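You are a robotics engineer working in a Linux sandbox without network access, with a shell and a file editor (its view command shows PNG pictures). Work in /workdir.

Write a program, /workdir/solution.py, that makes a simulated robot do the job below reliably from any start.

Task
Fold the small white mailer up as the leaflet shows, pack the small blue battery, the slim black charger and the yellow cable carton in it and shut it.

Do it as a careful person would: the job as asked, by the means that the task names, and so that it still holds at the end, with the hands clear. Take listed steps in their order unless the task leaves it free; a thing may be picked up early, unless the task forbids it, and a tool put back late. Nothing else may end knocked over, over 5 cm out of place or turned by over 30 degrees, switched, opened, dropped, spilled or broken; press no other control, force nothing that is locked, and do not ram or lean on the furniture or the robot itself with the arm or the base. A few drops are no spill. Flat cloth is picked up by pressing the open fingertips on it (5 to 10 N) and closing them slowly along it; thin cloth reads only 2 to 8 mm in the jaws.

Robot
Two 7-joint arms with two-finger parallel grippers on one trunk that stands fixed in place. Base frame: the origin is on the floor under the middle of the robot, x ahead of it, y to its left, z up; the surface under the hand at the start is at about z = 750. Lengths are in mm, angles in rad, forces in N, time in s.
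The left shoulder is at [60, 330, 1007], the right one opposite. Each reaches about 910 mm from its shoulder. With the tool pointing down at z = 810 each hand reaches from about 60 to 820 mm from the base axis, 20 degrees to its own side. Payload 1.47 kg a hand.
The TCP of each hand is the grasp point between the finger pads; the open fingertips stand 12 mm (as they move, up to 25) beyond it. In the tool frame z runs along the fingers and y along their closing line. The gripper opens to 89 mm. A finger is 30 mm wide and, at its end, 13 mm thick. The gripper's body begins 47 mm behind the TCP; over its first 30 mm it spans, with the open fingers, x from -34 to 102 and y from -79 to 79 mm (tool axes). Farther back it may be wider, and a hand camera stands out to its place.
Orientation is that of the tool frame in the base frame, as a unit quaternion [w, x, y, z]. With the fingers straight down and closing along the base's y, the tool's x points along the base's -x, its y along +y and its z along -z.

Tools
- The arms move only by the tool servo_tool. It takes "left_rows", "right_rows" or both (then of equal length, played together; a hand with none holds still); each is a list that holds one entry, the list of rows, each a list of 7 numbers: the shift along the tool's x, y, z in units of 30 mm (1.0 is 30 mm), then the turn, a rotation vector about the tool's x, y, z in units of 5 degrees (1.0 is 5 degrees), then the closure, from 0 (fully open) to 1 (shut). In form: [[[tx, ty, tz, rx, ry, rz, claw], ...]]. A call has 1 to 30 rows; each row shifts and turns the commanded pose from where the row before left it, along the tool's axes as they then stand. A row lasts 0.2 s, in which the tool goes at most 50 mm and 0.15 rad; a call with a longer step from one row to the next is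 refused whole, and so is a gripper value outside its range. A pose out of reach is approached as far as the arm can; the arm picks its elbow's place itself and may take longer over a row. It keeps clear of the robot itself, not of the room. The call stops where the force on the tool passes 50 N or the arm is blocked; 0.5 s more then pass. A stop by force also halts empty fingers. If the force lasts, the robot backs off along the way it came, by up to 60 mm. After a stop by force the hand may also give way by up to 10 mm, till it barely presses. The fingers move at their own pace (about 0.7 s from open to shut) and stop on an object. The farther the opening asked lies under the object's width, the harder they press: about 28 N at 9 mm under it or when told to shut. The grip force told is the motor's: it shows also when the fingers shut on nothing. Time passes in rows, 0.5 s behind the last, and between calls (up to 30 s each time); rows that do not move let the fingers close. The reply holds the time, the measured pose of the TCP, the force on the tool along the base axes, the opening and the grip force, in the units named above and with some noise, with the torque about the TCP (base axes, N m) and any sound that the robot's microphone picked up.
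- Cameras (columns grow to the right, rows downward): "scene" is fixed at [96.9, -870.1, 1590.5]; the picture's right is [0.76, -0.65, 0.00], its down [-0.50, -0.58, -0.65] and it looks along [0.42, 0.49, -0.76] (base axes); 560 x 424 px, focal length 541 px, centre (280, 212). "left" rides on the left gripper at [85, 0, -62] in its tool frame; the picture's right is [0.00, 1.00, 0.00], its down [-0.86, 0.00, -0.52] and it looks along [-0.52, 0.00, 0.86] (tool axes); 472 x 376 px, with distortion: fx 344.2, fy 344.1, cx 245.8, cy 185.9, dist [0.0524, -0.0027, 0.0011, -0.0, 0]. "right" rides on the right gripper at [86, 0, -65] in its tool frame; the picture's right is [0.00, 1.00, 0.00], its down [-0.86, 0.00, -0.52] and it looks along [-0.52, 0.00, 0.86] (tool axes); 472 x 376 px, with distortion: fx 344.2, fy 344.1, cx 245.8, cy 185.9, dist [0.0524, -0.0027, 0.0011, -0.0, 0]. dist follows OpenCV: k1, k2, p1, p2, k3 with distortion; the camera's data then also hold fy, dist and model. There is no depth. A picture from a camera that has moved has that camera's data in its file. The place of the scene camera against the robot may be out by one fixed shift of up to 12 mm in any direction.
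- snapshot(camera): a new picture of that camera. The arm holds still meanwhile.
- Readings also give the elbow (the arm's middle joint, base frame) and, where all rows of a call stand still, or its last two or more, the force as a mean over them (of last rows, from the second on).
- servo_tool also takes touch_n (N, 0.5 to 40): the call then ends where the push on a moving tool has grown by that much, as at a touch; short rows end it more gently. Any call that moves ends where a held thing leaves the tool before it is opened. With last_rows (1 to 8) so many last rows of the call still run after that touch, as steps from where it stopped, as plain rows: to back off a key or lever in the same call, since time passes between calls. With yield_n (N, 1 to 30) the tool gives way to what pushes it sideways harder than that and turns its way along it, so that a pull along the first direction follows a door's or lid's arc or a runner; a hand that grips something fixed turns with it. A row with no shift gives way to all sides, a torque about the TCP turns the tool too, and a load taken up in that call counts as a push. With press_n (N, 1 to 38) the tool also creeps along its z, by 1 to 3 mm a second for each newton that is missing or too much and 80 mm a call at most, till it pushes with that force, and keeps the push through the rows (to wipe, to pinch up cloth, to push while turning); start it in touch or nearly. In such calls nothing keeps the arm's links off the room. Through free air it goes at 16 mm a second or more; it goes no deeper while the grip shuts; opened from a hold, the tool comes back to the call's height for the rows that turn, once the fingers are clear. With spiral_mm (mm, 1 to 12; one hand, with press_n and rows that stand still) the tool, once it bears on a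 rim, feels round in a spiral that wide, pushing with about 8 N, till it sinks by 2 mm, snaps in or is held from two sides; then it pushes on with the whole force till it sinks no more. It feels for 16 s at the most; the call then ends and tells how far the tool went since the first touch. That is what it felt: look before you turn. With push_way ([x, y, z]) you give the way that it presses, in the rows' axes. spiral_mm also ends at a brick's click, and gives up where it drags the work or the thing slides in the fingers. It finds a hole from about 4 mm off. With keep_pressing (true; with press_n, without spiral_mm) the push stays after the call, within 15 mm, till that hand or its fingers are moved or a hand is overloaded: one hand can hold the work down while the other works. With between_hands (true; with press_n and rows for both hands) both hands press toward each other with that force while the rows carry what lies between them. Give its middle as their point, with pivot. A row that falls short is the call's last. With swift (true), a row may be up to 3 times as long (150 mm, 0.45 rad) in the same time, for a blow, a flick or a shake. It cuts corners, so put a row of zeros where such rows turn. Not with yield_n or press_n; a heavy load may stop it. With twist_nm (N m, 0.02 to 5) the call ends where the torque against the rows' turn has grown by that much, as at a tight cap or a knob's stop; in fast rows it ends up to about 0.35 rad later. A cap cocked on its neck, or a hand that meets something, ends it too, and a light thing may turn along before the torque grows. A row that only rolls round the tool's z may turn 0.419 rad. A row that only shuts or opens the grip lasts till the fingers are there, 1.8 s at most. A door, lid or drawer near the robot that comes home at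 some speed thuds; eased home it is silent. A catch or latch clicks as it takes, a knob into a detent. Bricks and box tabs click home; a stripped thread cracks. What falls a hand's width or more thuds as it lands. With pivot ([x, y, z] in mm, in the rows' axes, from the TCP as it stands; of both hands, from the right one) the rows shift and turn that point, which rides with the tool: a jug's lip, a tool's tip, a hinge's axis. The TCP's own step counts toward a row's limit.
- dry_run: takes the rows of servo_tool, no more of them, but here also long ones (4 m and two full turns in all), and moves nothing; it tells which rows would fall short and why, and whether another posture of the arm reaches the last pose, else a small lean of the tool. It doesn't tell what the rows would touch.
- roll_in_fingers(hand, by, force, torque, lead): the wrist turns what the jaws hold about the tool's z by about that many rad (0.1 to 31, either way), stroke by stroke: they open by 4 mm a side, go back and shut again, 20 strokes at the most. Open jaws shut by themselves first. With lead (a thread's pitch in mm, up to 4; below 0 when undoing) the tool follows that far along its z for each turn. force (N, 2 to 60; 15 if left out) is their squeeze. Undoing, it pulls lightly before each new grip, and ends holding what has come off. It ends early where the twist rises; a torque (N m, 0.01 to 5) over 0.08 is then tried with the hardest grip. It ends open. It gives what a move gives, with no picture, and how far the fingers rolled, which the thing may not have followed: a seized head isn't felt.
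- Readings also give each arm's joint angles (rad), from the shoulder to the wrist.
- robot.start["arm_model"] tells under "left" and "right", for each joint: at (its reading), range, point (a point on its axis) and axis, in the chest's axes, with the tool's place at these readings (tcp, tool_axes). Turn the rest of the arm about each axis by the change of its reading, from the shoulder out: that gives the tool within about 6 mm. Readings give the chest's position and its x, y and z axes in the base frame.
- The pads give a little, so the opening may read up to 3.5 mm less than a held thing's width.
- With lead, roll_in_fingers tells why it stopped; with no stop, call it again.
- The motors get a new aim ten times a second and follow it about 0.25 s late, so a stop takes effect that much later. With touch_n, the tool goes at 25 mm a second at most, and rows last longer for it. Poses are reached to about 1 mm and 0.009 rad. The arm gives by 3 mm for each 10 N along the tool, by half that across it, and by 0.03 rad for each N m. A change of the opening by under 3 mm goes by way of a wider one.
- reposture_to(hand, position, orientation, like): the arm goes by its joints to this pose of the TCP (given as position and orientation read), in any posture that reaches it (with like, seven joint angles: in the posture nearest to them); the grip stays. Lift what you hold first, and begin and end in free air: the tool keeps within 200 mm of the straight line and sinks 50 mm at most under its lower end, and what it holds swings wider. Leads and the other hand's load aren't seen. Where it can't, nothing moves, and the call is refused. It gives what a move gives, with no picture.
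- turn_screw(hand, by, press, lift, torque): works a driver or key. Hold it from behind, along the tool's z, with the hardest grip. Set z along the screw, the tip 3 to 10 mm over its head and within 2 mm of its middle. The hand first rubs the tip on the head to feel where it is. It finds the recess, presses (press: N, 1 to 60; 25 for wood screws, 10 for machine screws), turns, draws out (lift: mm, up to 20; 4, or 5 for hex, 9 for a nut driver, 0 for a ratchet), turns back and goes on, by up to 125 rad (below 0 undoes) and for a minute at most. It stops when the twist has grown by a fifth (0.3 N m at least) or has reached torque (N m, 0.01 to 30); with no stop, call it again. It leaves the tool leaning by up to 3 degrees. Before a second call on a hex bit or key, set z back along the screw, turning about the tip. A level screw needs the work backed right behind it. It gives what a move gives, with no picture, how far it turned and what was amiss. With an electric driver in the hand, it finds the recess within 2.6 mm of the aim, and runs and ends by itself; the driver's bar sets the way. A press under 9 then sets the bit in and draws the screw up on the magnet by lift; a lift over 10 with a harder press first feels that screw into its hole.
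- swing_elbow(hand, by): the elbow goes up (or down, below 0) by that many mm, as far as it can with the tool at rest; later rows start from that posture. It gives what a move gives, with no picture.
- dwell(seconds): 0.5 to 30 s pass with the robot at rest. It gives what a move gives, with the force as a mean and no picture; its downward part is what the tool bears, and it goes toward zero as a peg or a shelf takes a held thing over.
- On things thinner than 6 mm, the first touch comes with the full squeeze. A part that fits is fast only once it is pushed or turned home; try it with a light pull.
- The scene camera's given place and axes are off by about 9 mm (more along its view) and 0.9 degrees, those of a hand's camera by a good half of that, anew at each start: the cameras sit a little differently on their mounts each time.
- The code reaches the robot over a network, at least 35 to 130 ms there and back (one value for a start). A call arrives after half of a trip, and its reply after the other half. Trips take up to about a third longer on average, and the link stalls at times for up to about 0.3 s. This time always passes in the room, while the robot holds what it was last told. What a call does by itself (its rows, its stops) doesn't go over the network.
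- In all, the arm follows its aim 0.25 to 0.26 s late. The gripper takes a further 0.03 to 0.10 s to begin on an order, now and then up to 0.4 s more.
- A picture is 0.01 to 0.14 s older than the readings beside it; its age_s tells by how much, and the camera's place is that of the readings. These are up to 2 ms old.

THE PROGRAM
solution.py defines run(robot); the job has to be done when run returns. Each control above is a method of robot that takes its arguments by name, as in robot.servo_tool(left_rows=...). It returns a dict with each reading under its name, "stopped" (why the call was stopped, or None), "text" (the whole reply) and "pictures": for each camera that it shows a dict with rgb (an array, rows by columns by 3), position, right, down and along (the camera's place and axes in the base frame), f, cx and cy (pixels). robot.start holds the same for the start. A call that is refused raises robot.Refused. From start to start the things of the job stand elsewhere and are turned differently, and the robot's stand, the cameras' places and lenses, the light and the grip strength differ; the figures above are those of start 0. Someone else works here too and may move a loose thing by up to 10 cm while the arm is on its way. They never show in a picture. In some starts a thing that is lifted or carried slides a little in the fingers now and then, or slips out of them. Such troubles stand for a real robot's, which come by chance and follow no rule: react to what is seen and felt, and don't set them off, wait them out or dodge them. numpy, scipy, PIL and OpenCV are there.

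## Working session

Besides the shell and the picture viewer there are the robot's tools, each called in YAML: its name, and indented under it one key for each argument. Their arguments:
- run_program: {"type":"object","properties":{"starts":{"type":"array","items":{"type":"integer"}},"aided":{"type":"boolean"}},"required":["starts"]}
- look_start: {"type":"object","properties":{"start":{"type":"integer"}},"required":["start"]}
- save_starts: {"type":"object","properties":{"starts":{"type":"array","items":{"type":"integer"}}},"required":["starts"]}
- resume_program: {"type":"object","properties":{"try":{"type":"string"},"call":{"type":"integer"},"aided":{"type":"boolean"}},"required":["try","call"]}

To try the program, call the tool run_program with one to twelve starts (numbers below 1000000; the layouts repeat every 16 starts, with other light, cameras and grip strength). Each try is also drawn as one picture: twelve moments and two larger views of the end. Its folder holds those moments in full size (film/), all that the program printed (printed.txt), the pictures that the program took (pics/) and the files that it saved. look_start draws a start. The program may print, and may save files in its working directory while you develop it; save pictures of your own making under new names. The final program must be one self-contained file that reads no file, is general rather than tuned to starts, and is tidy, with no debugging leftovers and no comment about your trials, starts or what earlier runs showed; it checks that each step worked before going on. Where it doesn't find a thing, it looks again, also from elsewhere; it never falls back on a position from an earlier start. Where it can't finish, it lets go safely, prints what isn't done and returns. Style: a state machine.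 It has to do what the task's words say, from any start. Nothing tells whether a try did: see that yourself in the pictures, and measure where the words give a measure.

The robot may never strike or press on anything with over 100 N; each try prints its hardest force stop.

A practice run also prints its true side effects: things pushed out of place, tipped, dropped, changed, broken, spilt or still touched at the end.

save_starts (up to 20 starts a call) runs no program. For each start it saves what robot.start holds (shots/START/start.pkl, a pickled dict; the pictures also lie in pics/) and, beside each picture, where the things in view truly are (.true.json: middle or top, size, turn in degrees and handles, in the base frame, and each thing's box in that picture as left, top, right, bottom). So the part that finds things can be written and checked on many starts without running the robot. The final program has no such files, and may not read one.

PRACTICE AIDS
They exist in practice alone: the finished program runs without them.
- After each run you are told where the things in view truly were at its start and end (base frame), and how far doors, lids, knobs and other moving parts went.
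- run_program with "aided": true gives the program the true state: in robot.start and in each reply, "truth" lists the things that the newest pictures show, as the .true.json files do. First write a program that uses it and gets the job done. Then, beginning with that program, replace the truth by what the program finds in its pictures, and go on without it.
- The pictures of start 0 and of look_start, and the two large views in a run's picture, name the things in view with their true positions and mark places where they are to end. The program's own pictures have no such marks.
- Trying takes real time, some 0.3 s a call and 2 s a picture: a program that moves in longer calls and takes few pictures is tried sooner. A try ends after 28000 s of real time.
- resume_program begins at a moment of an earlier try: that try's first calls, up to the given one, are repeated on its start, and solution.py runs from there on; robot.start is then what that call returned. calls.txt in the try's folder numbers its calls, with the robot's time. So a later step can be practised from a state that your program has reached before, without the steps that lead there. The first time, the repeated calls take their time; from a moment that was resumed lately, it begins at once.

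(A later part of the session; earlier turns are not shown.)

run_program:
  starts: [48,55,59,62,63,61,50,51,52,53,58,60]
  aided: true

```text
start 48: the program ran to its end; ended at 717 s after 344 calls; force stops 0; side effects: none; picture: runs/070_start48/film.png
truly, at the start (base frame, mm): small white mailer middle [433.0, -15.0, 751.0], turned -122.0 degrees; small blue battery middle [664.0, 162.0, 759.0], turned 31.0 degrees; small white mailer inside top [436.0, -17.0, 753.0], turned -122.0 degrees; slim black charger middle [604.0, -228.0, 758.0], turned -109.0 degrees; yellow cable carton middle [686.0, -320.0, 758.0], turned 59.0 degrees; small white mailer left front ear middle [420.0, 120.0, 751.0], turned to -0.0 degrees (shut 90.0, open 0.0); small white mailer left outer wall middle [496.0, 87.0, 751.0], turned to -0.0 degrees (shut 90.0, open 0.0); small white mailer left wall top middle [515.0, 117.0, 751.0], turned to -0.0 degrees (shut 90.0, open 0.0); small white mailer left inner wall middle [533.0, 146.0, 751.0], turned to -0.0 degrees (shut 90.0, open 0.0); small white mailer front wall middle [362.0, 29.0, 751.0], turned to 0.0 degrees (shut 90.0, open 0.0); small white mailer left back ear middle [559.0, 33.0, 751.0], turned to 0.0 degrees (shut 90.0, open 0.0); small white mailer back wall middle [503.0, -59.0, 751.0], turned to -0.0 degrees (shut 90.0, open 0.0); small white mailer right back ear middle [445.0, -149.0, 751.0], turned to 0.0 degrees (shut 90.0, open 0.0); small white mailer right inner wall middle [333.0, -175.0, 751.0], turned to -0.0 degrees (shut 90.0, open 0.0); small white mailer right wall top middle [351.0, -146.0, 751.0], turned to -0.0 degrees (shut 90.0, open 0.0); small white mailer right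 outer wall middle [369.0, -116.0, 751.0], turned to -0.0 degrees (shut 90.0, open 0.0)
truly, at the end (base frame, mm): small white mailer left wall top middle [376.0, 53.0, 815.0], turned to 85.0 degrees (shut 90.0, open 0.0); small white mailer left outer wall middle [376.0, 57.0, 783.0], turned to 89.6 degrees (shut 90.0, open 0.0); small white mailer left lid wing middle [379.0, 45.0, 789.0], turned to 89.9 degrees (shut 90.0, open 0.0); small white mailer left inner wall middle [375.0, 50.0, 784.0], turned to 94.3 degrees (shut 90.0, open 0.0); small white mailer left front ear middle [343.0, 55.0, 784.0], turned to 89.4 degrees (shut 90.0, open 0.0); small white mailer right wall top middle [369.0, -117.0, 814.0], turned to 91.6 degrees (shut 90.0, open 0.0); small white mailer lid middle [375.0, -32.0, 812.0], turned to 93.5 degrees (shut 90.0, open 0.0); small white mailer right outer wall middle [369.0, -120.0, 783.0], turned to 89.5 degrees (shut 90.0, open 0.0); small white mailer right lid wing middle [373.0, -109.0, 789.0], turned to 90.2 degrees (shut 90.0, open 0.0); small white mailer right front ear middle [337.0, -116.0, 784.0], turned to 89.4 degrees (shut 90.0, open 0.0); small white mailer right inner wall middle [370.0, -113.0, 784.0], turned to 87.7 degrees (shut 90.0, open 0.0); small white mailer back wall middle [424.0, -34.0, 783.0], turned to 89.1 degrees (shut 90.0, open 0.0); small white mailer tuck flap middle [325.0, -30.0, 782.0], turned to 85.7 degrees (shut 90.0, open 0.0); small white mailer front wall middle [318.0, -30.0, 783.0], turned to 84.2 degrees (shut 90.0, open 0.0); red switch of the socket block middle [430.0, 355.0, 778.0], turned to -12.0 degrees (shut -12.0, open 12.0); mailer leaflet middle [590.0, -623.0, 883.0], turned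 -96.0 degrees
truly, parts that move: small white mailer left front ear turns from 90 (shut) to 0 (open) degrees: -0 at the start, -0.4 to 172 on the way, 89.4 at the end; small white mailer left outer wall turns from 90 (shut) to 0 (open) degrees: -0 at the start, -0 to 90.8 on the way, 89.6 at the end; small white mailer left wall top turns from 90 (shut) to 0 (open) degrees: -0 at the start, -0 to 95.7 on the way, 85 at the end; small white mailer left inner wall turns from 90 (shut) to 0 (open) degrees: -0 at the start, -0 to 109.2 on the way, 94.3 at the end; small white mailer front wall turns from 90 (shut) to 0 (open) degrees: 0 at the start, 0 to 134.3 on the way, 84.2 at the end; small white mailer left back ear turns from 90 (shut) to 0 (open) degrees: 0 at the start, -44 to 172 on the way, 89.4 at the end; small white mailer back wall turns from 90 (shut) to 0 (open) degrees: -0 at the start, -0 to 153.7 on the way, 89.1 at the end; small white mailer right back ear turns from 90 (shut) to 0 (open) degrees: 0 at the start, -44 to 172 on the way, 89.4 at the end
The mailer is folded, packed and shut.

start 55: the program ran to its end; ended at 750 s after 347 calls; force stops 0; side effects: none; picture: runs/070_start55/film.png
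truly, at the start (base frame, mm): small white mailer middle [342.0, 128.0, 751.0], turned -119.0 degrees; small blue battery middle [525.0, 342.0, 759.0], turned 60.0 degrees; small white mailer inside top [346.0, 126.0, 753.0], turned -119.0 degrees; slim black charger middle [621.0, -92.0, 758.0], turned 51.0 degrees; yellow cable carton middle [520.0, -169.0, 758.0], turned -167.0 degrees; small white mailer right lid wing middle [437.0, -39.0, 751.0], turned to 0.0 degrees (shut 90.0, open 0.0); small white mailer right back ear middle [361.0, -5.0, 751.0], turned to 0.0 degrees (shut 90.0, open 0.0); small white mailer left outer wall middle [400.0, 233.0, 751.0], turned to -0.0 degrees (shut 90.0, open 0.0); small white mailer tuck flap middle [554.0, 11.0, 751.0], turned to -0.0 degrees (shut 90.0, open 0.0); small white mailer left wall top middle [417.0, 264.0, 751.0], turned to -0.0 degrees (shut 90.0, open 0.0); small white mailer lid middle [486.0, 49.0, 751.0], turned to -0.0 degrees (shut 90.0, open 0.0); small white mailer left inner wall middle [434.0, 294.0, 751.0], turned to -0.0 degrees (shut 90.0, open 0.0); small white mailer left front ear middle [323.0, 262.0, 751.0], turned to -0.0 degrees (shut 90.0, open 0.0); small white mailer left back ear middle [466.0, 183.0, 751.0], turned to 0.0 degrees (shut 90.0, open 0.0); small white mailer right inner wall middle [250.0, -37.0, 751.0], turned to -0.0 degrees (shut 90.0, open 0.0); small white mailer right wall top middle [267.0, -7.0, 751.0], turned to -0.0 degrees (shut 90.0, open 0.0)
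truly, at the end (base frame, mm): small white mailer left wall top middle [380.0, 172.0, 815.0], turned to 84.0 degrees (shut 90.0, open 0.0); small white mailer left outer wall middle [380.0, 175.0, 783.0], turned to 89.6 degrees (shut 90.0, open 0.0); small white mailer left lid wing middle [382.0, 163.0, 789.0], turned to 89.8 degrees (shut 90.0, open 0.0); small white mailer left inner wall middle [380.0, 168.0, 785.0], turned to 95.3 degrees (shut 90.0, open 0.0); small white mailer left front ear middle [347.0, 172.0, 784.0], turned to 89.4 degrees (shut 90.0, open 0.0); small white mailer right wall top middle [376.0, 1.0, 815.0], turned to 88.1 degrees (shut 90.0, open 0.0); small white mailer lid middle [379.0, 86.0, 812.0], turned to 92.0 degrees (shut 90.0, open 0.0); small white mailer right outer wall middle [376.0, -2.0, 783.0], turned to 89.5 degrees (shut 90.0, open 0.0); small white mailer right lid wing middle [378.0, 9.0, 789.0], turned to 90.3 degrees (shut 90.0, open 0.0); small white mailer right inner wall middle [376.0, 5.0, 784.0], turned to 91.2 degrees (shut 90.0, open 0.0); small white mailer right front ear middle [343.0, 2.0, 784.0], turned to 89.5 degrees (shut 90.0, open 0.0); small white mailer back wall middle [429.0, 85.0, 783.0], turned to 90.7 degrees (shut 90.0, open 0.0); small white mailer tuck flap middle [329.0, 88.0, 782.0], turned to 87.4 degrees (shut 90.0, open 0.0); small white mailer front wall middle [323.0, 88.0, 782.0], turned to 83.3 degrees (shut 90.0, open 0.0); red switch of the socket block middle [380.0, 555.0, 778.0], turned to -12.0 degrees (shut -12.0, open 12.0); mailer leaflet middle [541.0, -461.0, 883.0], turned -89.0 degrees
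truly, parts that move: small white mailer right lid wing turns from 90 (shut) to 0 (open) degrees: 0 at the start, 0 to 172 on the way, 90.3 at the end; small white mailer right back ear turns from 90 (shut) to 0 (open) degrees: 0 at the start, -36.8 to 172 on the way, 89.4 at the end; small white mailer left outer wall turns from 90 (shut) to 0 (open) degrees: -0 at the start, -0 to 90.7 on the way, 89.6 at the end; small white mailer tuck flap turns from 90 (shut) to 0 (open) degrees: -0 at the start, -0.9 to 113.7 on the way, 87.4 at the end; small white mailer left wall top turns from 90 (shut) to 0 (open) degrees: -0 at the start, -0 to 90.7 on the way, 84 at the end; small white mailer lid turns from 90 (shut) to 0 (open) degrees: -0 at the start, -5.9 to 92.4 on the way, 92 at the end; small white mailer left inner wall turns from 90 (shut) to 0 (open) degrees: -0 at the start, -0 to 104.6 on the way, 95.3 at the end; small white mailer left front ear turns from 90 (shut) to 0 (open) degrees: -0 at the start, -0.6 to 172 on the way, 89.4 at the end
Trouble in "pack the battery": the small blue battery is not in the fingers
The mailer is folded, packed and shut.

start 59: the program ran to its end; ended at 893 s after 445 calls; force stops 0; side effects: none; picture: runs/070_start59/film.png
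truly, at the start (base frame, mm): small white mailer middle [580.0, -80.0, 751.0], turned -83.0 degrees; small blue battery middle [708.0, 208.0, 759.0], turned 17.0 degrees; small white mailer inside top [584.0, -79.0, 753.0], turned -83.0 degrees; slim black charger middle [728.0, -272.0, 758.0], turned -133.0 degrees; yellow cable carton middle [795.0, -387.0, 758.0], turned -79.0 degrees; small white mailer left inner wall middle [555.0, 108.0, 751.0], turned to -0.0 degrees (shut 90.0, open 0.0); small white mailer left front ear middle [485.0, 17.0, 751.0], turned to -0.0 degrees (shut 90.0, open 0.0); small white mailer left wall top middle [560.0, 74.0, 751.0], turned to -0.0 degrees (shut 90.0, open 0.0); small white mailer left outer wall middle [564.0, 39.0, 751.0], turned to -0.0 degrees (shut 90.0, open 0.0); small white mailer right front ear middle [512.0, -197.0, 751.0], turned to -0.0 degrees (shut 90.0, open 0.0); red switch of the socket block middle [530.0, 355.0, 778.0], turned to -12.0 degrees (shut -12.0, open 12.0); small white mailer left back ear middle [647.0, 37.0, 751.0], turned to 0.0 degrees (shut 90.0, open 0.0); small white mailer front wall middle [498.0, -90.0, 751.0], turned to 0.0 degrees (shut 90.0, open 0.0); small white mailer right wall top middle [599.0, -233.0, 751.0], turned to -0.0 degrees (shut 90.0, open 0.0); small white mailer right inner wall middle [604.0, -267.0, 751.0], turned to -0.0 degrees (shut 90.0, open 0.0); small white mailer right outer wall middle [595.0, -199.0, 751.0], turned to -0.0 degrees (shut 90.0, open 0.0)
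truly, at the end (base frame, mm): small white mailer middle [447.0, 4.0, 751.0], turned -89.0 degrees; small blue battery middle [451.0, 10.0, 762.0], turned 89.0 degrees; small white mailer inside top [451.0, 5.0, 753.0], turned -89.0 degrees; slim black charger middle [452.0, 61.0, 761.0], turned -89.0 degrees; yellow cable carton middle [450.0, -46.0, 761.0], turned -89.0 degrees; small white mailer tuck flap middle [473.0, 5.0, 933.0], turned to 44.4 degrees (shut 90.0, open 0.0); small white mailer lid middle [495.0, 5.0, 864.0], turned to 1.3 degrees (shut 90.0, open 0.0); small white mailer right lid wing middle [473.0, -72.0, 863.0], turned to 90.6 degrees (shut 90.0, open 0.0); small white mailer left lid wing middle [472.0, 89.0, 863.0], turned to 71.1 degrees (shut 90.0, open 0.0); small white mailer right wall top middle [448.0, -81.0, 814.0], turned to 93.3 degrees (shut 90.0, open 0.0); small white mailer left wall top middle [446.0, 90.0, 815.0], turned to 86.2 degrees (shut 90.0, open 0.0); small white mailer back wall middle [498.0, 5.0, 783.0], turned to 91.2 degrees (shut 90.0, open 0.0); small white mailer front wall middle [393.0, 4.0, 783.0], turned to 84.6 degrees (shut 90.0, open 0.0); small white mailer right inner wall middle [448.0, -77.0, 783.0], turned to 86.1 degrees (shut 90.0, open 0.0); small white mailer right outer wall middle [448.0, -84.0, 783.0], turned to 89.6 degrees (shut 90.0, open 0.0); small white mailer left inner wall middle [446.0, 86.0, 784.0], turned to 93.2 degrees (shut 90.0, open 0.0)
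truly, parts that move: small white mailer left inner wall turns from 90 (shut) to 0 (open) degrees: -0 at the start, -0 to 107.7 on the way, 93.2 at the end; small white mailer left front ear turns from 90 (shut) to 0 (open) degrees: -0 at the start, -34 to 172 on the way, 89.4 at the end; small white mailer left wall top turns from 90 (shut) to 0 (open) degrees: -0 at the start, -0 to 96.1 on the way, 86.2 at the end; small white mailer left outer wall turns from 90 (shut) to 0 (open) degrees: -0 at the start, -0 to 90.5 on the way, 89.6 at the end; small white mailer right front ear turns from 90 (shut) to 0 (open) degrees: -0 at the start, -34 to 172 on the way, 89.4 at the end; red switch of the socket block turns from -12 (shut) to 12 (open) degrees: -12 at the start, -12 to -12 on the way, -12 at the end; small white mailer left back ear turns from 90 (shut) to 0 (open) degrees: 0 at the start, -46.1 to 172 on the way, 89.5 at the end; small white mailer front wall turns from 90 (shut) to 0 (open) degrees: 0 at the start, 0 to 149 on the way, 84.6 at the end
Trouble in "pack the charger": the slim black charger is not in the fingers
Trouble in "shut the lid": the fingers slid off the flap
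Trouble in "shut the lid": the fingers slid off the flap
Trouble in "shut the lid": the fingers slid off the flap
Trouble in "shut the lid": the fingers slid off the flap
Trouble in "shut the lid": the fingers slid off the flap
Not done: shut the lid

start 62: the program ran to its end; ended at 350 s after 168 calls; force stops 0; side effects: none; picture: runs/070_start62/film.png
truly, at the start (base frame, mm): small white mailer middle [480.0, -29.0, 751.0], turned -63.0 degrees; small blue battery middle [563.0, 220.0, 759.0], turned 41.0 degrees; small white mailer inside top [484.0, -27.0, 753.0], turned -63.0 degrees; slim black charger middle [561.0, -391.0, 758.0], turned 63.0 degrees; yellow cable carton middle [655.0, -299.0, 758.0], turned 7.0 degrees; small white mailer right front ear middle [456.0, -162.0, 751.0], turned to -0.0 degrees (shut 90.0, open 0.0); small white mailer right inner wall middle [565.0, -198.0, 751.0], turned to -0.0 degrees (shut 90.0, open 0.0); small white mailer right wall top middle [550.0, -168.0, 751.0], turned to -0.0 degrees (shut 90.0, open 0.0); small white mailer right outer wall middle [534.0, -136.0, 751.0], turned to -0.0 degrees (shut 90.0, open 0.0); small white mailer left outer wall middle [426.0, 78.0, 751.0], turned to -0.0 degrees (shut 90.0, open 0.0); small white mailer left wall top middle [411.0, 109.0, 751.0], turned to -0.0 degrees (shut 90.0, open 0.0); small white mailer left back ear middle [505.0, 104.0, 751.0], turned to 0.0 degrees (shut 90.0, open 0.0); small white mailer left inner wall middle [396.0, 140.0, 751.0], turned to -0.0 degrees (shut 90.0, open 0.0); small white mailer front wall middle [406.0, -66.0, 751.0], turned to 0.0 degrees (shut 90.0, open 0.0); small white mailer left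 front ear middle [359.0, 30.0, 751.0], turned to -0.0 degrees (shut 90.0, open 0.0); small white mailer right back ear middle [601.0, -89.0, 751.0], turned to 0.0 degrees (shut 90.0, open 0.0)
truly, at the end (base frame, mm): small white mailer middle [365.0, -37.0, 751.0], turned -81.0 degrees; small blue battery middle [563.0, 220.0, 759.0], turned 41.0 degrees; small white mailer inside top [369.0, -37.0, 753.0], turned -81.0 degrees; slim black charger middle [561.0, -391.0, 758.0], turned 63.0 degrees; yellow cable carton middle [655.0, -299.0, 758.0], turned 7.0 degrees; small white mailer left lid wing middle [412.0, 72.0, 864.0], turned to 0.1 degrees (shut 90.0, open 0.0); small white mailer right lid wing middle [444.0, -126.0, 864.0], turned to 0.2 degrees (shut 90.0, open 0.0); small white mailer left inner wall middle [335.0, 149.0, 752.0], turned to -0.0 degrees (shut 90.0, open 0.0); small white mailer right inner wall middle [395.0, -224.0, 752.0], turned to 0.7 degrees (shut 90.0, open 0.0); small white mailer left front ear middle [280.0, 58.0, 776.0], turned to -1.3 degrees (shut 90.0, open 0.0); small white mailer left wall top middle [340.0, 116.0, 752.0], turned to -0.0 degrees (shut 90.0, open 0.0); small white mailer right wall top middle [389.0, -190.0, 752.0], turned to -0.7 degrees (shut 90.0, open 0.0); small white mailer right front ear middle [314.0, -154.0, 776.0], turned to -1.4 degrees (shut 90.0, open 0.0); small white mailer tuck flap middle [435.0, -26.0, 941.0], turned to 1.2 degrees (shut 90.0, open 0.0); small white mailer left back ear middle [413.0, 77.0, 780.0], turned to -27.7 degrees (shut 90.0, open 0.0); small white mailer left outer wall middle [346.0, 81.0, 752.0], turned to 0.2 degrees (shut 90.0, open 0.0)
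truly, parts that move: small white mailer right front ear turns from 90 (shut) to 0 (open) degrees: -0 at the start, -1.7 to -0 on the way, -1.4 at the end; small white mailer right inner wall turns from 90 (shut) to 0 (open) degrees: -0 at the start, -0.1 to 1.2 on the way, 0.7 at the end; small white mailer right wall top turns from 90 (shut) to 0 (open) degrees: -0 at the start, -1.1 to -0 on the way, -0.7 at the end; small white mailer right outer wall turns from 90 (shut) to 0 (open) degrees: -0 at the start, -0 to 2.5 on the way, 0.2 at the end; small white mailer left outer wall turns from 90 (shut) to 0 (open) degrees: -0 at the start, -0 to 2 on the way, 0.2 at the end; small white mailer left wall top turns from 90 (shut) to 0 (open) degrees: -0 at the start, -0 to -0 on the way, -0 at the end; small white mailer left back ear turns from 90 (shut) to 0 (open) degrees: 0 at the start, -55.7 to 0.1 on the way, -27.7 at the end; small white mailer left inner wall turns from 90 (shut) to 0 (open) degrees: -0 at the start, -0 to -0 on the way, -0 at the end
Trouble in "fold the right ears": the front wall is not in the fingers
Trouble in "fold the right ears": the mailer is not where it was
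Trouble in "fold the right ears": the front wall is not in the fingers
Trouble in "fold the right ears": the mailer is not where it was
Trouble in "fold the right ears": the arm stopped (stopped in row 4 (left hand): the arm was blocked; the commanded pose is now the measured one)
Not done: fold the right ears, fold the left ears, fold the left side, fold the right side, pack the charger, pack the cable carton, pack the battery, fold the left wing, fold the right wing, fold the flap, shut the lid

start 63: the program ran to its end; ended at 781 s after 385 calls; force stops 0; side effects: none; picture: runs/070_start63/film.png
truly, at the start (base frame, mm): small white mailer middle [478.0, 22.0, 751.0], turned -81.0 degrees; small blue battery middle [532.0, 260.0, 759.0], turned 156.0 degrees; small white mailer inside top [482.0, 23.0, 753.0], turned -81.0 degrees; slim black charger middle [591.0, -328.0, 758.0], turned 149.0 degrees; yellow cable carton middle [651.0, -177.0, 758.0], turned -46.0 degrees; small white mailer right inner wall middle [506.0, -164.0, 752.0], turned to 0.0 degrees (shut 90.0, open 0.0); small white mailer right wall top middle [501.0, -131.0, 752.0], turned to 0.0 degrees (shut 90.0, open 0.0); small white mailer left wall top middle [454.0, 175.0, 752.0], turned to 0.0 degrees (shut 90.0, open 0.0); small white mailer left outer wall middle [459.0, 141.0, 752.0], turned to 0.0 degrees (shut 90.0, open 0.0); small white mailer left inner wall middle [449.0, 209.0, 752.0], turned to 0.0 degrees (shut 90.0, open 0.0); small white mailer right outer wall middle [496.0, -96.0, 752.0], turned to 0.0 degrees (shut 90.0, open 0.0); small white mailer right front ear middle [413.0, -97.0, 751.0], turned to 0.0 degrees (shut 90.0,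 open 0.0); small white mailer left front ear middle [381.0, 116.0, 751.0], turned to 0.0 degrees (shut 90.0, open 0.0); small white mailer left back ear middle [542.0, 141.0, 751.0], turned to 0.0 degrees (shut 90.0, open 0.0); small white mailer right back ear middle [575.0, -72.0, 751.0], turned to 0.0 degrees (shut 90.0, open 0.0); small white mailer front wall middle [396.0, 10.0, 751.0], turned to 0.0 degrees (shut 90.0, open 0.0)
truly, at the end (base frame, mm): small white mailer left wall top middle [381.0, 95.0, 814.0], turned to 90.5 degrees (shut 90.0, open 0.0); small white mailer left outer wall middle [381.0, 98.0, 783.0], turned to 89.5 degrees (shut 90.0, open 0.0); small white mailer left lid wing middle [384.0, 86.0, 789.0], turned to 90.1 degrees (shut 90.0, open 0.0); small white mailer left inner wall middle [381.0, 91.0, 784.0], turned to 88.9 degrees (shut 90.0, open 0.0); small white mailer left front ear middle [349.0, 95.0, 784.0], turned to 89.4 degrees (shut 90.0, open 0.0); small white mailer right wall top middle [377.0, -76.0, 814.0], turned to 92.9 degrees (shut 90.0, open 0.0); small white mailer lid middle [381.0, 9.0, 812.0], turned to 93.1 degrees (shut 90.0, open 0.0); small white mailer right outer wall middle [377.0, -79.0, 783.0], turned to 89.6 degrees (shut 90.0, open 0.0); small white mailer right lid wing middle [380.0, -67.0, 789.0], turned to 91.0 degrees (shut 90.0, open 0.0); small white mailer right front ear middle [345.0, -75.0, 784.0], turned to 89.7 degrees (shut 90.0, open 0.0); small white mailer right inner wall middle [377.0, -72.0, 784.0], turned to 86.5 degrees (shut 90.0, open 0.0); small white mailer back wall middle [431.0, 8.0, 783.0], turned to 89.5 degrees (shut 90.0, open 0.0); small white mailer tuck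 flap middle [331.0, 11.0, 782.0], turned to 86.1 degrees (shut 90.0, open 0.0); small white mailer front wall middle [324.0, 11.0, 783.0], turned to 84.6 degrees (shut 90.0, open 0.0)
truly, parts that move: small white mailer right inner wall turns from 90 (shut) to 0 (open) degrees: 0 at the start, -0.1 to 107.8 on the way, 86.5 at the end; small white mailer right wall top turns from 90 (shut) to 0 (open) degrees: 0 at the start, -1.1 to 96.5 on the way, 92.9 at the end; small white mailer left wall top turns from 90 (shut) to 0 (open) degrees: 0 at the start, -1.7 to 96.8 on the way, 90.5 at the end; small white mailer left outer wall turns from 90 (shut) to 0 (open) degrees: 0 at the start, -0.2 to 90.7 on the way, 89.5 at the end; small white mailer left inner wall turns from 90 (shut) to 0 (open) degrees: 0 at the start, -0.4 to 108.8 on the way, 88.9 at the end; small white mailer right outer wall turns from 90 (shut) to 0 (open) degrees: 0 at the start, -0.1 to 90.7 on the way, 89.6 at the end; small white mailer right front ear turns from 90 (shut) to 0 (open) degrees: 0 at the start, -39 to 172 on the way, 89.7 at the end; small white mailer left front ear turns from 90 (shut) to 0 (open) degrees: 0 at the start, -39 to 172 on the way, 89.4 at the end
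Trouble in "pack the battery": the small blue battery is not in the fingers
Trouble in "pack the battery": the small blue battery is not in the fingers
The mailer is folded, packed and shut.

start 61: the program ran to its end; ended at 778 s after 379 calls; force stops 0; side effects: none; picture: runs/070_start61/film.png
truly, at the start (base frame, mm): small white mailer middle [457.0, -38.0, 751.0], turned 162.0 degrees; small blue battery middle [528.0, 151.0, 759.0], turned 45.0 degrees; small white mailer inside top [456.0, -41.0, 753.0], turned 162.0 degrees; slim black charger middle [645.0, -216.0, 758.0], turned -44.0 degrees; yellow cable carton middle [636.0, -340.0, 758.0], turned -56.0 degrees; small white mailer front wall middle [482.0, 41.0, 751.0], turned to 0.0 degrees (shut 90.0, open 0.0); small white mailer right front ear middle [380.0, 73.0, 751.0], turned to -0.0 degrees (shut 90.0, open 0.0); small white mailer tuck flap middle [384.0, -268.0, 751.0], turned to -0.0 degrees (shut 90.0, open 0.0); small white mailer lid middle [408.0, -194.0, 751.0], turned to -0.0 degrees (shut 90.0, open 0.0); small white mailer right outer wall middle [343.0, -1.0, 751.0], turned to -0.0 degrees (shut 90.0, open 0.0); small white mailer left front ear middle [585.0, 8.0, 751.0], turned to -0.0 degrees (shut 90.0, open 0.0); small white mailer left lid wing middle [503.0, -225.0, 751.0], turned to 0.0 degrees (shut 90.0, open 0.0); small white mailer right lid wing middle [312.0, -164.0, 751.0], turned to 0.0 degrees (shut 90.0, open 0.0); small white mailer right wall top middle [310.0, 9.0, 751.0], turned to -0.0 degrees (shut 90.0, open 0.0); small white mailer back wall middle [432.0, -117.0, 751.0], turned to -0.0 degrees (shut 90.0, open 0.0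); small white mailer right inner wall middle [277.0, 19.0, 751.0], turned to -0.0 degrees (shut 90.0, open 0.0)
truly, at the end (base frame, mm): small white mailer left wall top middle [379.0, 42.0, 815.0], turned to 86.3 degrees (shut 90.0, open 0.0); small white mailer left outer wall middle [379.0, 46.0, 783.0], turned to 89.6 degrees (shut 90.0, open 0.0); small white mailer left lid wing middle [381.0, 34.0, 789.0], turned to 89.7 degrees (shut 90.0, open 0.0); small white mailer left inner wall middle [379.0, 38.0, 784.0], turned to 93.0 degrees (shut 90.0, open 0.0); small white mailer left front ear middle [347.0, 42.0, 784.0], turned to 89.4 degrees (shut 90.0, open 0.0); small white mailer right wall top middle [379.0, -128.0, 815.0], turned to 90.0 degrees (shut 90.0, open 0.0); small white mailer lid middle [380.0, -43.0, 812.0], turned to 91.9 degrees (shut 90.0, open 0.0); small white mailer right outer wall middle [379.0, -132.0, 783.0], turned to 89.6 degrees (shut 90.0, open 0.0); small white mailer right lid wing middle [381.0, -120.0, 789.0], turned to 89.8 degrees (shut 90.0, open 0.0); small white mailer right inner wall middle [379.0, -124.0, 784.0], turned to 89.4 degrees (shut 90.0, open 0.0); small white mailer right front ear middle [347.0, -128.0, 784.0], turned to 89.4 degrees (shut 90.0, open 0.0); small white mailer back wall middle [430.0, -43.0, 783.0], turned to 90.7 degrees (shut 90.0, open 0.0); small white mailer tuck flap middle [331.0, -43.0, 782.0], turned to 87.5 degrees (shut 90.0, open 0.0); small white mailer front wall middle [324.0, -43.0, 782.0], turned to 83.7 degrees (shut 90.0, open 0.0); mailer leaflet middle [544.0, -620.0, 883.0], turned -90.0 degrees
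truly, parts that move: small white mailer front wall turns from 90 (shut) to 0 (open) degrees: 0 at the start, 0 to 147.6 on the way, 83.7 at the end; small white mailer right front ear turns from 90 (shut) to 0 (open) degrees: -0 at the start, -28.5 to 172 on the way, 89.4 at the end; small white mailer tuck flap turns from 90 (shut) to 0 (open) degrees: -0 at the start, -1 to 113.4 on the way, 87.5 at the end; small white mailer lid turns from 90 (shut) to 0 (open) degrees: -0 at the start, -5.3 to 91.9 on the way, 91.9 at the end; small white mailer right outer wall turns from 90 (shut) to 0 (open) degrees: -0 at the start, -0 to 90.5 on the way, 89.6 at the end; small white mailer left front ear turns from 90 (shut) to 0 (open) degrees: -0 at the start, -28.5 to 172 on the way, 89.4 at the end; small white mailer left lid wing turns from 90 (shut) to 0 (open) degrees: 0 at the start, 0 to 172 on the way, 89.7 at the end; small white mailer right lid wing turns from 90 (shut) to 0 (open) degrees: 0 at the start, 0 to 172 on the way, 89.8 at the end
Trouble in "pack the charger": the arm stopped (stopped (right hand): the held thing left the tool; the commanded pose is now the measured one)
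The mailer is folded, packed and shut.

start 50: the program ran to its end; ended at 984 s after 460 calls; force stops 1, the hardest at 50 N; side effects: none; picture: runs/070_start50/film.png
truly, at the start (base frame, mm): small white mailer middle [385.0, 43.0, 751.0], turned -105.0 degrees; small blue battery middle [581.0, 199.0, 759.0], turned 66.0 degrees; small white mailer inside top [389.0, 42.0, 753.0], turned -105.0 degrees; slim black charger middle [581.0, -183.0, 758.0], turned 5.0 degrees; yellow cable carton middle [589.0, -277.0, 758.0], turned 8.0 degrees; small white mailer left inner wall middle [433.0, 225.0, 751.0], turned to -0.0 degrees (shut 90.0, open 0.0); small white mailer left wall top middle [424.0, 192.0, 751.0], turned to -0.0 degrees (shut 90.0, open 0.0); small white mailer left outer wall middle [415.0, 159.0, 751.0], turned to -0.0 degrees (shut 90.0, open 0.0); small white mailer left back ear middle [491.0, 126.0, 751.0], turned to 0.0 degrees (shut 90.0, open 0.0); small white mailer left lid wing middle [569.0, 98.0, 751.0], turned to 0.0 degrees (shut 90.0, open 0.0); small white mailer left front ear middle [333.0, 167.0, 751.0], turned to -0.0 degrees (shut 90.0, open 0.0); small white mailer back wall middle [466.0, 22.0, 751.0], turned to -0.0 degrees (shut 90.0, open 0.0); small white mailer right inner wall middle [337.0, -140.0, 751.0], turned to -0.0 degrees (shut 90.0, open 0.0); small white mailer right wall top middle [346.0, -107.0, 751.0], turned to -0.0 degrees (shut 90.0, open 0.0); small white mailer right outer wall middle [355.0, -73.0, 751.0], turned to -0.0 degrees (shut 90.0, open 0.0); small white mailer right back ear middle [437.0, -82.0, 751.0], turned to 0.0 degrees (shut 90.0, open 0.0)
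truly, at the end (base frame, mm): small white mailer left wall top middle [376.0, 117.0, 815.0], turned to 89.0 degrees (shut 90.0, open 0.0); small white mailer left outer wall middle [376.0, 120.0, 783.0], turned to 89.5 degrees (shut 90.0, open 0.0); small white mailer left lid wing middle [380.0, 108.0, 789.0], turned to 90.8 degrees (shut 90.0, open 0.0); small white mailer left front ear middle [345.0, 118.0, 784.0], turned to 89.4 degrees (shut 90.0, open 0.0); small white mailer right wall top middle [371.0, -53.0, 814.0], turned to 93.1 degrees (shut 90.0, open 0.0); small white mailer lid middle [376.0, 32.0, 812.0], turned to 93.5 degrees (shut 90.0, open 0.0); small white mailer right outer wall middle [371.0, -57.0, 783.0], turned to 89.5 degrees (shut 90.0, open 0.0); small white mailer right lid wing middle [375.0, -45.0, 789.0], turned to 90.8 degrees (shut 90.0, open 0.0); small white mailer right inner wall middle [371.0, -49.0, 783.0], turned to 86.2 degrees (shut 90.0, open 0.0); small white mailer right front ear middle [339.0, -52.0, 784.0], turned to 89.4 degrees (shut 90.0, open 0.0); small white mailer back wall middle [426.0, 30.0, 783.0], turned to 89.1 degrees (shut 90.0, open 0.0); small white mailer tuck flap middle [326.0, 33.0, 782.0], turned to 85.7 degrees (shut 90.0, open 0.0); small white mailer front wall middle [319.0, 34.0, 783.0], turned to 84.5 degrees (shut 90.0, open 0.0); mailer leaflet middle [591.0, -554.0, 883.0], turned -93.0 degrees
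truly, parts that move: small white mailer left inner wall turns from 90 (shut) to 0 (open) degrees: -0 at the start, -0 to 109.5 on the way, 90.3 at the end; small white mailer left wall top turns from 90 (shut) to 0 (open) degrees: -0 at the start, -0 to 96.3 on the way, 89 at the end; small white mailer left outer wall turns from 90 (shut) to 0 (open) degrees: -0 at the start, -0 to 90.5 on the way, 89.5 at the end; small white mailer left back ear turns from 90 (shut) to 0 (open) degrees: 0 at the start, -44 to 172 on the way, 89.4 at the end; small white mailer left lid wing turns from 90 (shut) to 0 (open) degrees: 0 at the start, 0 to 172 on the way, 90.8 at the end; small white mailer left front ear turns from 90 (shut) to 0 (open) degrees: -0 at the start, -39 to 172 on the way, 89.4 at the end; small white mailer back wall turns from 90 (shut) to 0 (open) degrees: -0 at the start, -0 to 153.6 on the way, 89.1 at the end; small white mailer right inner wall turns from 90 (shut) to 0 (open) degrees: -0 at the start, -0.1 to 108.8 on the way, 86.2 at the end
Trouble in "break the back crease": the mailer is not where it was
Trouble in "fold the back wall": the arm stopped (stopped in row 2 (right hand): the force on the tool passed its limit at 50 N (the readings are from after the stop); the commanded pose is now the measured one)
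Trouble in "fold the right ears": the mailer is not where it was
Trouble in "pack the battery": the fingers met the top of the small blue battery
Trouble in "pack the battery": the mailer is not where it was
The mailer is folded, packed and shut.

start 51: the program ran to its end; ended at 701 s after 339 calls; force stops 0; side effects: none; picture: runs/070_start51/film.png
truly, at the start (base frame, mm): small white mailer middle [473.0, -58.0, 751.0], turned -69.0 degrees; small blue battery middle [569.0, 198.0, 759.0], turned -42.0 degrees; small white mailer inside top [477.0, -56.0, 753.0], turned -69.0 degrees; slim black charger middle [677.0, -167.0, 758.0], turned -6.0 degrees; yellow cable carton middle [684.0, -325.0, 758.0], turned -42.0 degrees; small white mailer left outer wall middle [429.0, 54.0, 751.0], turned to -0.0 degrees (shut 90.0, open 0.0); small white mailer left wall top middle [417.0, 87.0, 751.0], turned to -0.0 degrees (shut 90.0, open 0.0); small white mailer left back ear middle [510.0, 72.0, 751.0], turned to 0.0 degrees (shut 90.0, open 0.0); small white mailer left inner wall middle [404.0, 118.0, 751.0], turned to -0.0 degrees (shut 90.0, open 0.0); small white mailer left front ear middle [358.0, 13.0, 751.0], turned to -0.0 degrees (shut 90.0, open 0.0); small white mailer left lid wing middle [590.0, 95.0, 751.0], turned to 0.0 degrees (shut 90.0, open 0.0); small white mailer back wall middle [551.0, -27.0, 751.0], turned to -0.0 degrees (shut 90.0, open 0.0); small white mailer right inner wall middle [542.0, -233.0, 751.0], turned to -0.0 degrees (shut 90.0, open 0.0); small white mailer right wall top middle [530.0, -202.0, 751.0], turned to -0.0 degrees (shut 90.0, open 0.0); small white mailer front wall middle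 [396.0, -88.0, 751.0], turned to 0.0 degrees (shut 90.0, open 0.0); small white mailer lid middle [626.0, 2.0, 751.0], turned to -0.0 degrees (shut 90.0, open 0.0)
truly, at the end (base frame, mm): small white mailer left wall top middle [374.0, 45.0, 815.0], turned to 86.8 degrees (shut 90.0, open 0.0); small white mailer left outer wall middle [374.0, 49.0, 783.0], turned to 89.5 degrees (shut 90.0, open 0.0); small white mailer left lid wing middle [378.0, 37.0, 789.0], turned to 90.1 degrees (shut 90.0, open 0.0); small white mailer left inner wall middle [374.0, 41.0, 784.0], turned to 92.6 degrees (shut 90.0, open 0.0); small white mailer left front ear middle [342.0, 45.0, 784.0], turned to 89.4 degrees (shut 90.0, open 0.0); small white mailer right wall top middle [373.0, -125.0, 815.0], turned to 87.9 degrees (shut 90.0, open 0.0); small white mailer lid middle [377.0, -40.0, 812.0], turned to 93.6 degrees (shut 90.0, open 0.0); small white mailer right outer wall middle [373.0, -129.0, 783.0], turned to 89.5 degrees (shut 90.0, open 0.0); small white mailer right lid wing middle [377.0, -117.0, 789.0], turned to 90.2 degrees (shut 90.0, open 0.0); small white mailer right inner wall middle [373.0, -121.0, 784.0], turned to 91.5 degrees (shut 90.0, open 0.0); small white mailer right front ear middle [341.0, -125.0, 784.0], turned to 89.4 degrees (shut 90.0, open 0.0); small white mailer right back ear middle [403.0, -125.0, 782.0], turned to 89.4 degrees (shut 90.0, open 0.0); small white mailer back wall middle [426.0, -40.0, 783.0], turned to 89.0 degrees (shut 90.0, open 0.0); small white mailer tuck flap middle [326.0, -40.0, 782.0], turned to 85.6 degrees (shut 90.0, open 0.0); small white mailer front wall middle [319.0, -40.0, 782.0], turned to 83.5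 degrees (shut 90.0, open 0.0); mailer leaflet middle [601.0, -613.0, 883.0], turned -95.0 degrees
truly, parts that move: small white mailer left outer wall turns from 90 (shut) to 0 (open) degrees: -0 at the start, -0 to 90.6 on the way, 89.5 at the end; small white mailer left wall top turns from 90 (shut) to 0 (open) degrees: -0 at the start, -0.1 to 97.4 on the way, 86.8 at the end; small white mailer left back ear turns from 90 (shut) to 0 (open) degrees: 0 at the start, -48.8 to 172 on the way, 89.4 at the end; small white mailer left inner wall turns from 90 (shut) to 0 (open) degrees: -0 at the start, -0 to 108.8 on the way, 92.6 at the end; small white mailer left front ear turns from 90 (shut) to 0 (open) degrees: -0 at the start, -0.2 to 172 on the way, 89.4 at the end; small white mailer left lid wing turns from 90 (shut) to 0 (open) degrees: 0 at the start, 0 to 172 on the way, 90.1 at the end; small white mailer back wall turns from 90 (shut) to 0 (open) degrees: -0 at the start, -0 to 155.1 on the way, 89 at the end; small white mailer right inner wall turns from 90 (shut) to 0 (open) degrees: -0 at the start, -0.2 to 101.1 on the way, 91.5 at the end
The mailer is folded, packed and shut.

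start 52: the program ran to its end; ended at 752 s after 356 calls; force stops 0; side effects: none; picture: runs/070_start52/film.png
truly, at the start (base frame, mm): small white mailer middle [515.0, 186.0, 751.0], turned 159.0 degrees; small blue battery middle [636.0, 347.0, 759.0], turned -174.0 degrees; small white mailer inside top [513.0, 182.0, 753.0], turned 159.0 degrees; slim black charger middle [627.0, -95.0, 758.0], turned -134.0 degrees; yellow cable carton middle [627.0, -180.0, 758.0], turned -80.0 degrees; small white mailer tuck flap middle [427.0, -40.0, 751.0], turned to -0.0 degrees (shut 90.0, open 0.0); small white mailer right outer wall middle [403.0, 229.0, 751.0], turned to -0.0 degrees (shut 90.0, open 0.0); small white mailer right wall top middle [370.0, 242.0, 751.0], turned to -0.0 degrees (shut 90.0, open 0.0); small white mailer lid middle [455.0, 33.0, 751.0], turned to -0.0 degrees (shut 90.0, open 0.0); small white mailer left lid wing middle [549.0, -3.0, 751.0], turned to 0.0 degrees (shut 90.0, open 0.0); small white mailer right back ear middle [385.0, 149.0, 751.0], turned to 0.0 degrees (shut 90.0, open 0.0); small white mailer right inner wall middle [339.0, 254.0, 751.0], turned to -0.0 degrees (shut 90.0, open 0.0); small white mailer right front ear middle [444.0, 301.0, 751.0], turned to -0.0 degrees (shut 90.0, open 0.0); small white mailer back wall middle [485.0, 108.0, 751.0], turned to -0.0 degrees (shut 90.0, open 0.0); small white mailer front wall middle [545.0, 263.0, 751.0], turned to -0.0 degrees (shut 90.0, open 0.0); small white mailer right lid wing middle [362.0, 69.0, 751.0], turned to 0.0 degrees (shut 90.0, open 0.0)
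truly, at the end (base frame, mm): small white mailer left wall top middle [376.0, 176.0, 815.0], turned to 88.4 degrees (shut 90.0, open 0.0); small white mailer left outer wall middle [376.0, 179.0, 783.0], turned to 89.6 degrees (shut 90.0, open 0.0); small white mailer left lid wing middle [379.0, 167.0, 789.0], turned to 90.2 degrees (shut 90.0, open 0.0); small white mailer left inner wall middle [376.0, 172.0, 784.0], turned to 91.0 degrees (shut 90.0, open 0.0); small white mailer left front ear middle [344.0, 176.0, 784.0], turned to 89.4 degrees (shut 90.0, open 0.0); small white mailer right wall top middle [373.0, 5.0, 814.0], turned to 92.1 degrees (shut 90.0, open 0.0); small white mailer lid middle [376.0, 90.0, 812.0], turned to 92.3 degrees (shut 90.0, open 0.0); small white mailer right outer wall middle [373.0, 2.0, 783.0], turned to 89.5 degrees (shut 90.0, open 0.0); small white mailer right lid wing middle [375.0, 14.0, 789.0], turned to 90.4 degrees (shut 90.0, open 0.0); small white mailer right inner wall middle [373.0, 9.0, 784.0], turned to 87.3 degrees (shut 90.0, open 0.0); small white mailer right front ear middle [341.0, 6.0, 784.0], turned to 89.5 degrees (shut 90.0, open 0.0); small white mailer back wall middle [426.0, 89.0, 783.0], turned to 90.3 degrees (shut 90.0, open 0.0); small white mailer tuck flap middle [326.0, 92.0, 782.0], turned to 87.0 degrees (shut 90.0, open 0.0); small white mailer front wall middle [320.0, 92.0, 783.0], turned to 84.2 degrees (shut 90.0, open 0.0); mailer leaflet middle [588.0, -470.0, 883.0], turned -91.0 degrees
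truly, parts that move: small white mailer tuck flap turns from 90 (shut) to 0 (open) degrees: -0 at the start, -0.3 to 113.1 on the way, 87 at the end; small white mailer right outer wall turns from 90 (shut) to 0 (open) degrees: -0 at the start, -0 to 90.8 on the way, 89.5 at the end; small white mailer right wall top turns from 90 (shut) to 0 (open) degrees: -0 at the start, -1.1 to 93.7 on the way, 92.1 at the end; small white mailer lid turns from 90 (shut) to 0 (open) degrees: -0 at the start, -6 to 92.7 on the way, 92.3 at the end; small white mailer left lid wing turns from 90 (shut) to 0 (open) degrees: 0 at the start, 0 to 172 on the way, 90.2 at the end; small white mailer right back ear turns from 90 (shut) to 0 (open) degrees: 0 at the start, -35.6 to 172 on the way, 89.4 at the end; small white mailer right inner wall turns from 90 (shut) to 0 (open) degrees: -0 at the start, -0.2 to 109.4 on the way, 87.3 at the end; small white mailer right front ear turns from 90 (shut) to 0 (open) degrees: -0 at the start, -28.2 to 172 on the way, 89.5 at the end
The mailer is folded, packed and shut.

start 53: the program ran to its end; ended at 817 s after 396 calls; force stops 0; side effects: none; picture: runs/070_start53/film.png
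truly, at the start (base frame, mm): small white mailer middle [436.0, 34.0, 751.0], turned -84.0 degrees; small blue battery middle [587.0, 328.0, 759.0], turned -5.0 degrees; small white mailer inside top [440.0, 34.0, 753.0], turned -84.0 degrees; slim black charger middle [631.0, -311.0, 758.0], turned -91.0 degrees; yellow cable carton middle [707.0, -158.0, 758.0], turned -111.0 degrees; small white mailer left outer wall middle [424.0, 153.0, 751.0], turned to -0.0 degrees (shut 90.0, open 0.0); small white mailer left wall top middle [420.0, 188.0, 751.0], turned to -0.0 degrees (shut 90.0, open 0.0); small white mailer left inner wall middle [417.0, 221.0, 751.0], turned to -0.0 degrees (shut 90.0, open 0.0); small white mailer left back ear middle [506.0, 149.0, 751.0], turned to 0.0 degrees (shut 90.0, open 0.0); small white mailer left front ear middle [344.0, 132.0, 751.0], turned to -0.0 degrees (shut 90.0, open 0.0); small white mailer right inner wall middle [456.0, -154.0, 751.0], turned to -0.0 degrees (shut 90.0, open 0.0); small white mailer right wall top middle [453.0, -120.0, 751.0], turned to -0.0 degrees (shut 90.0, open 0.0); small white mailer right outer wall middle [449.0, -86.0, 751.0], turned to -0.0 degrees (shut 90.0, open 0.0); small white mailer back wall middle [519.0, 42.0, 751.0], turned to -0.0 degrees (shut 90.0, open 0.0); small white mailer left lid wing middle [589.0, 150.0, 751.0], turned to 0.0 degrees (shut 90.0, open 0.0); small white mailer right front ear middle [367.0, -82.0, 751.0], turned to -0.0 degrees (shut 90.0, open 0.0)
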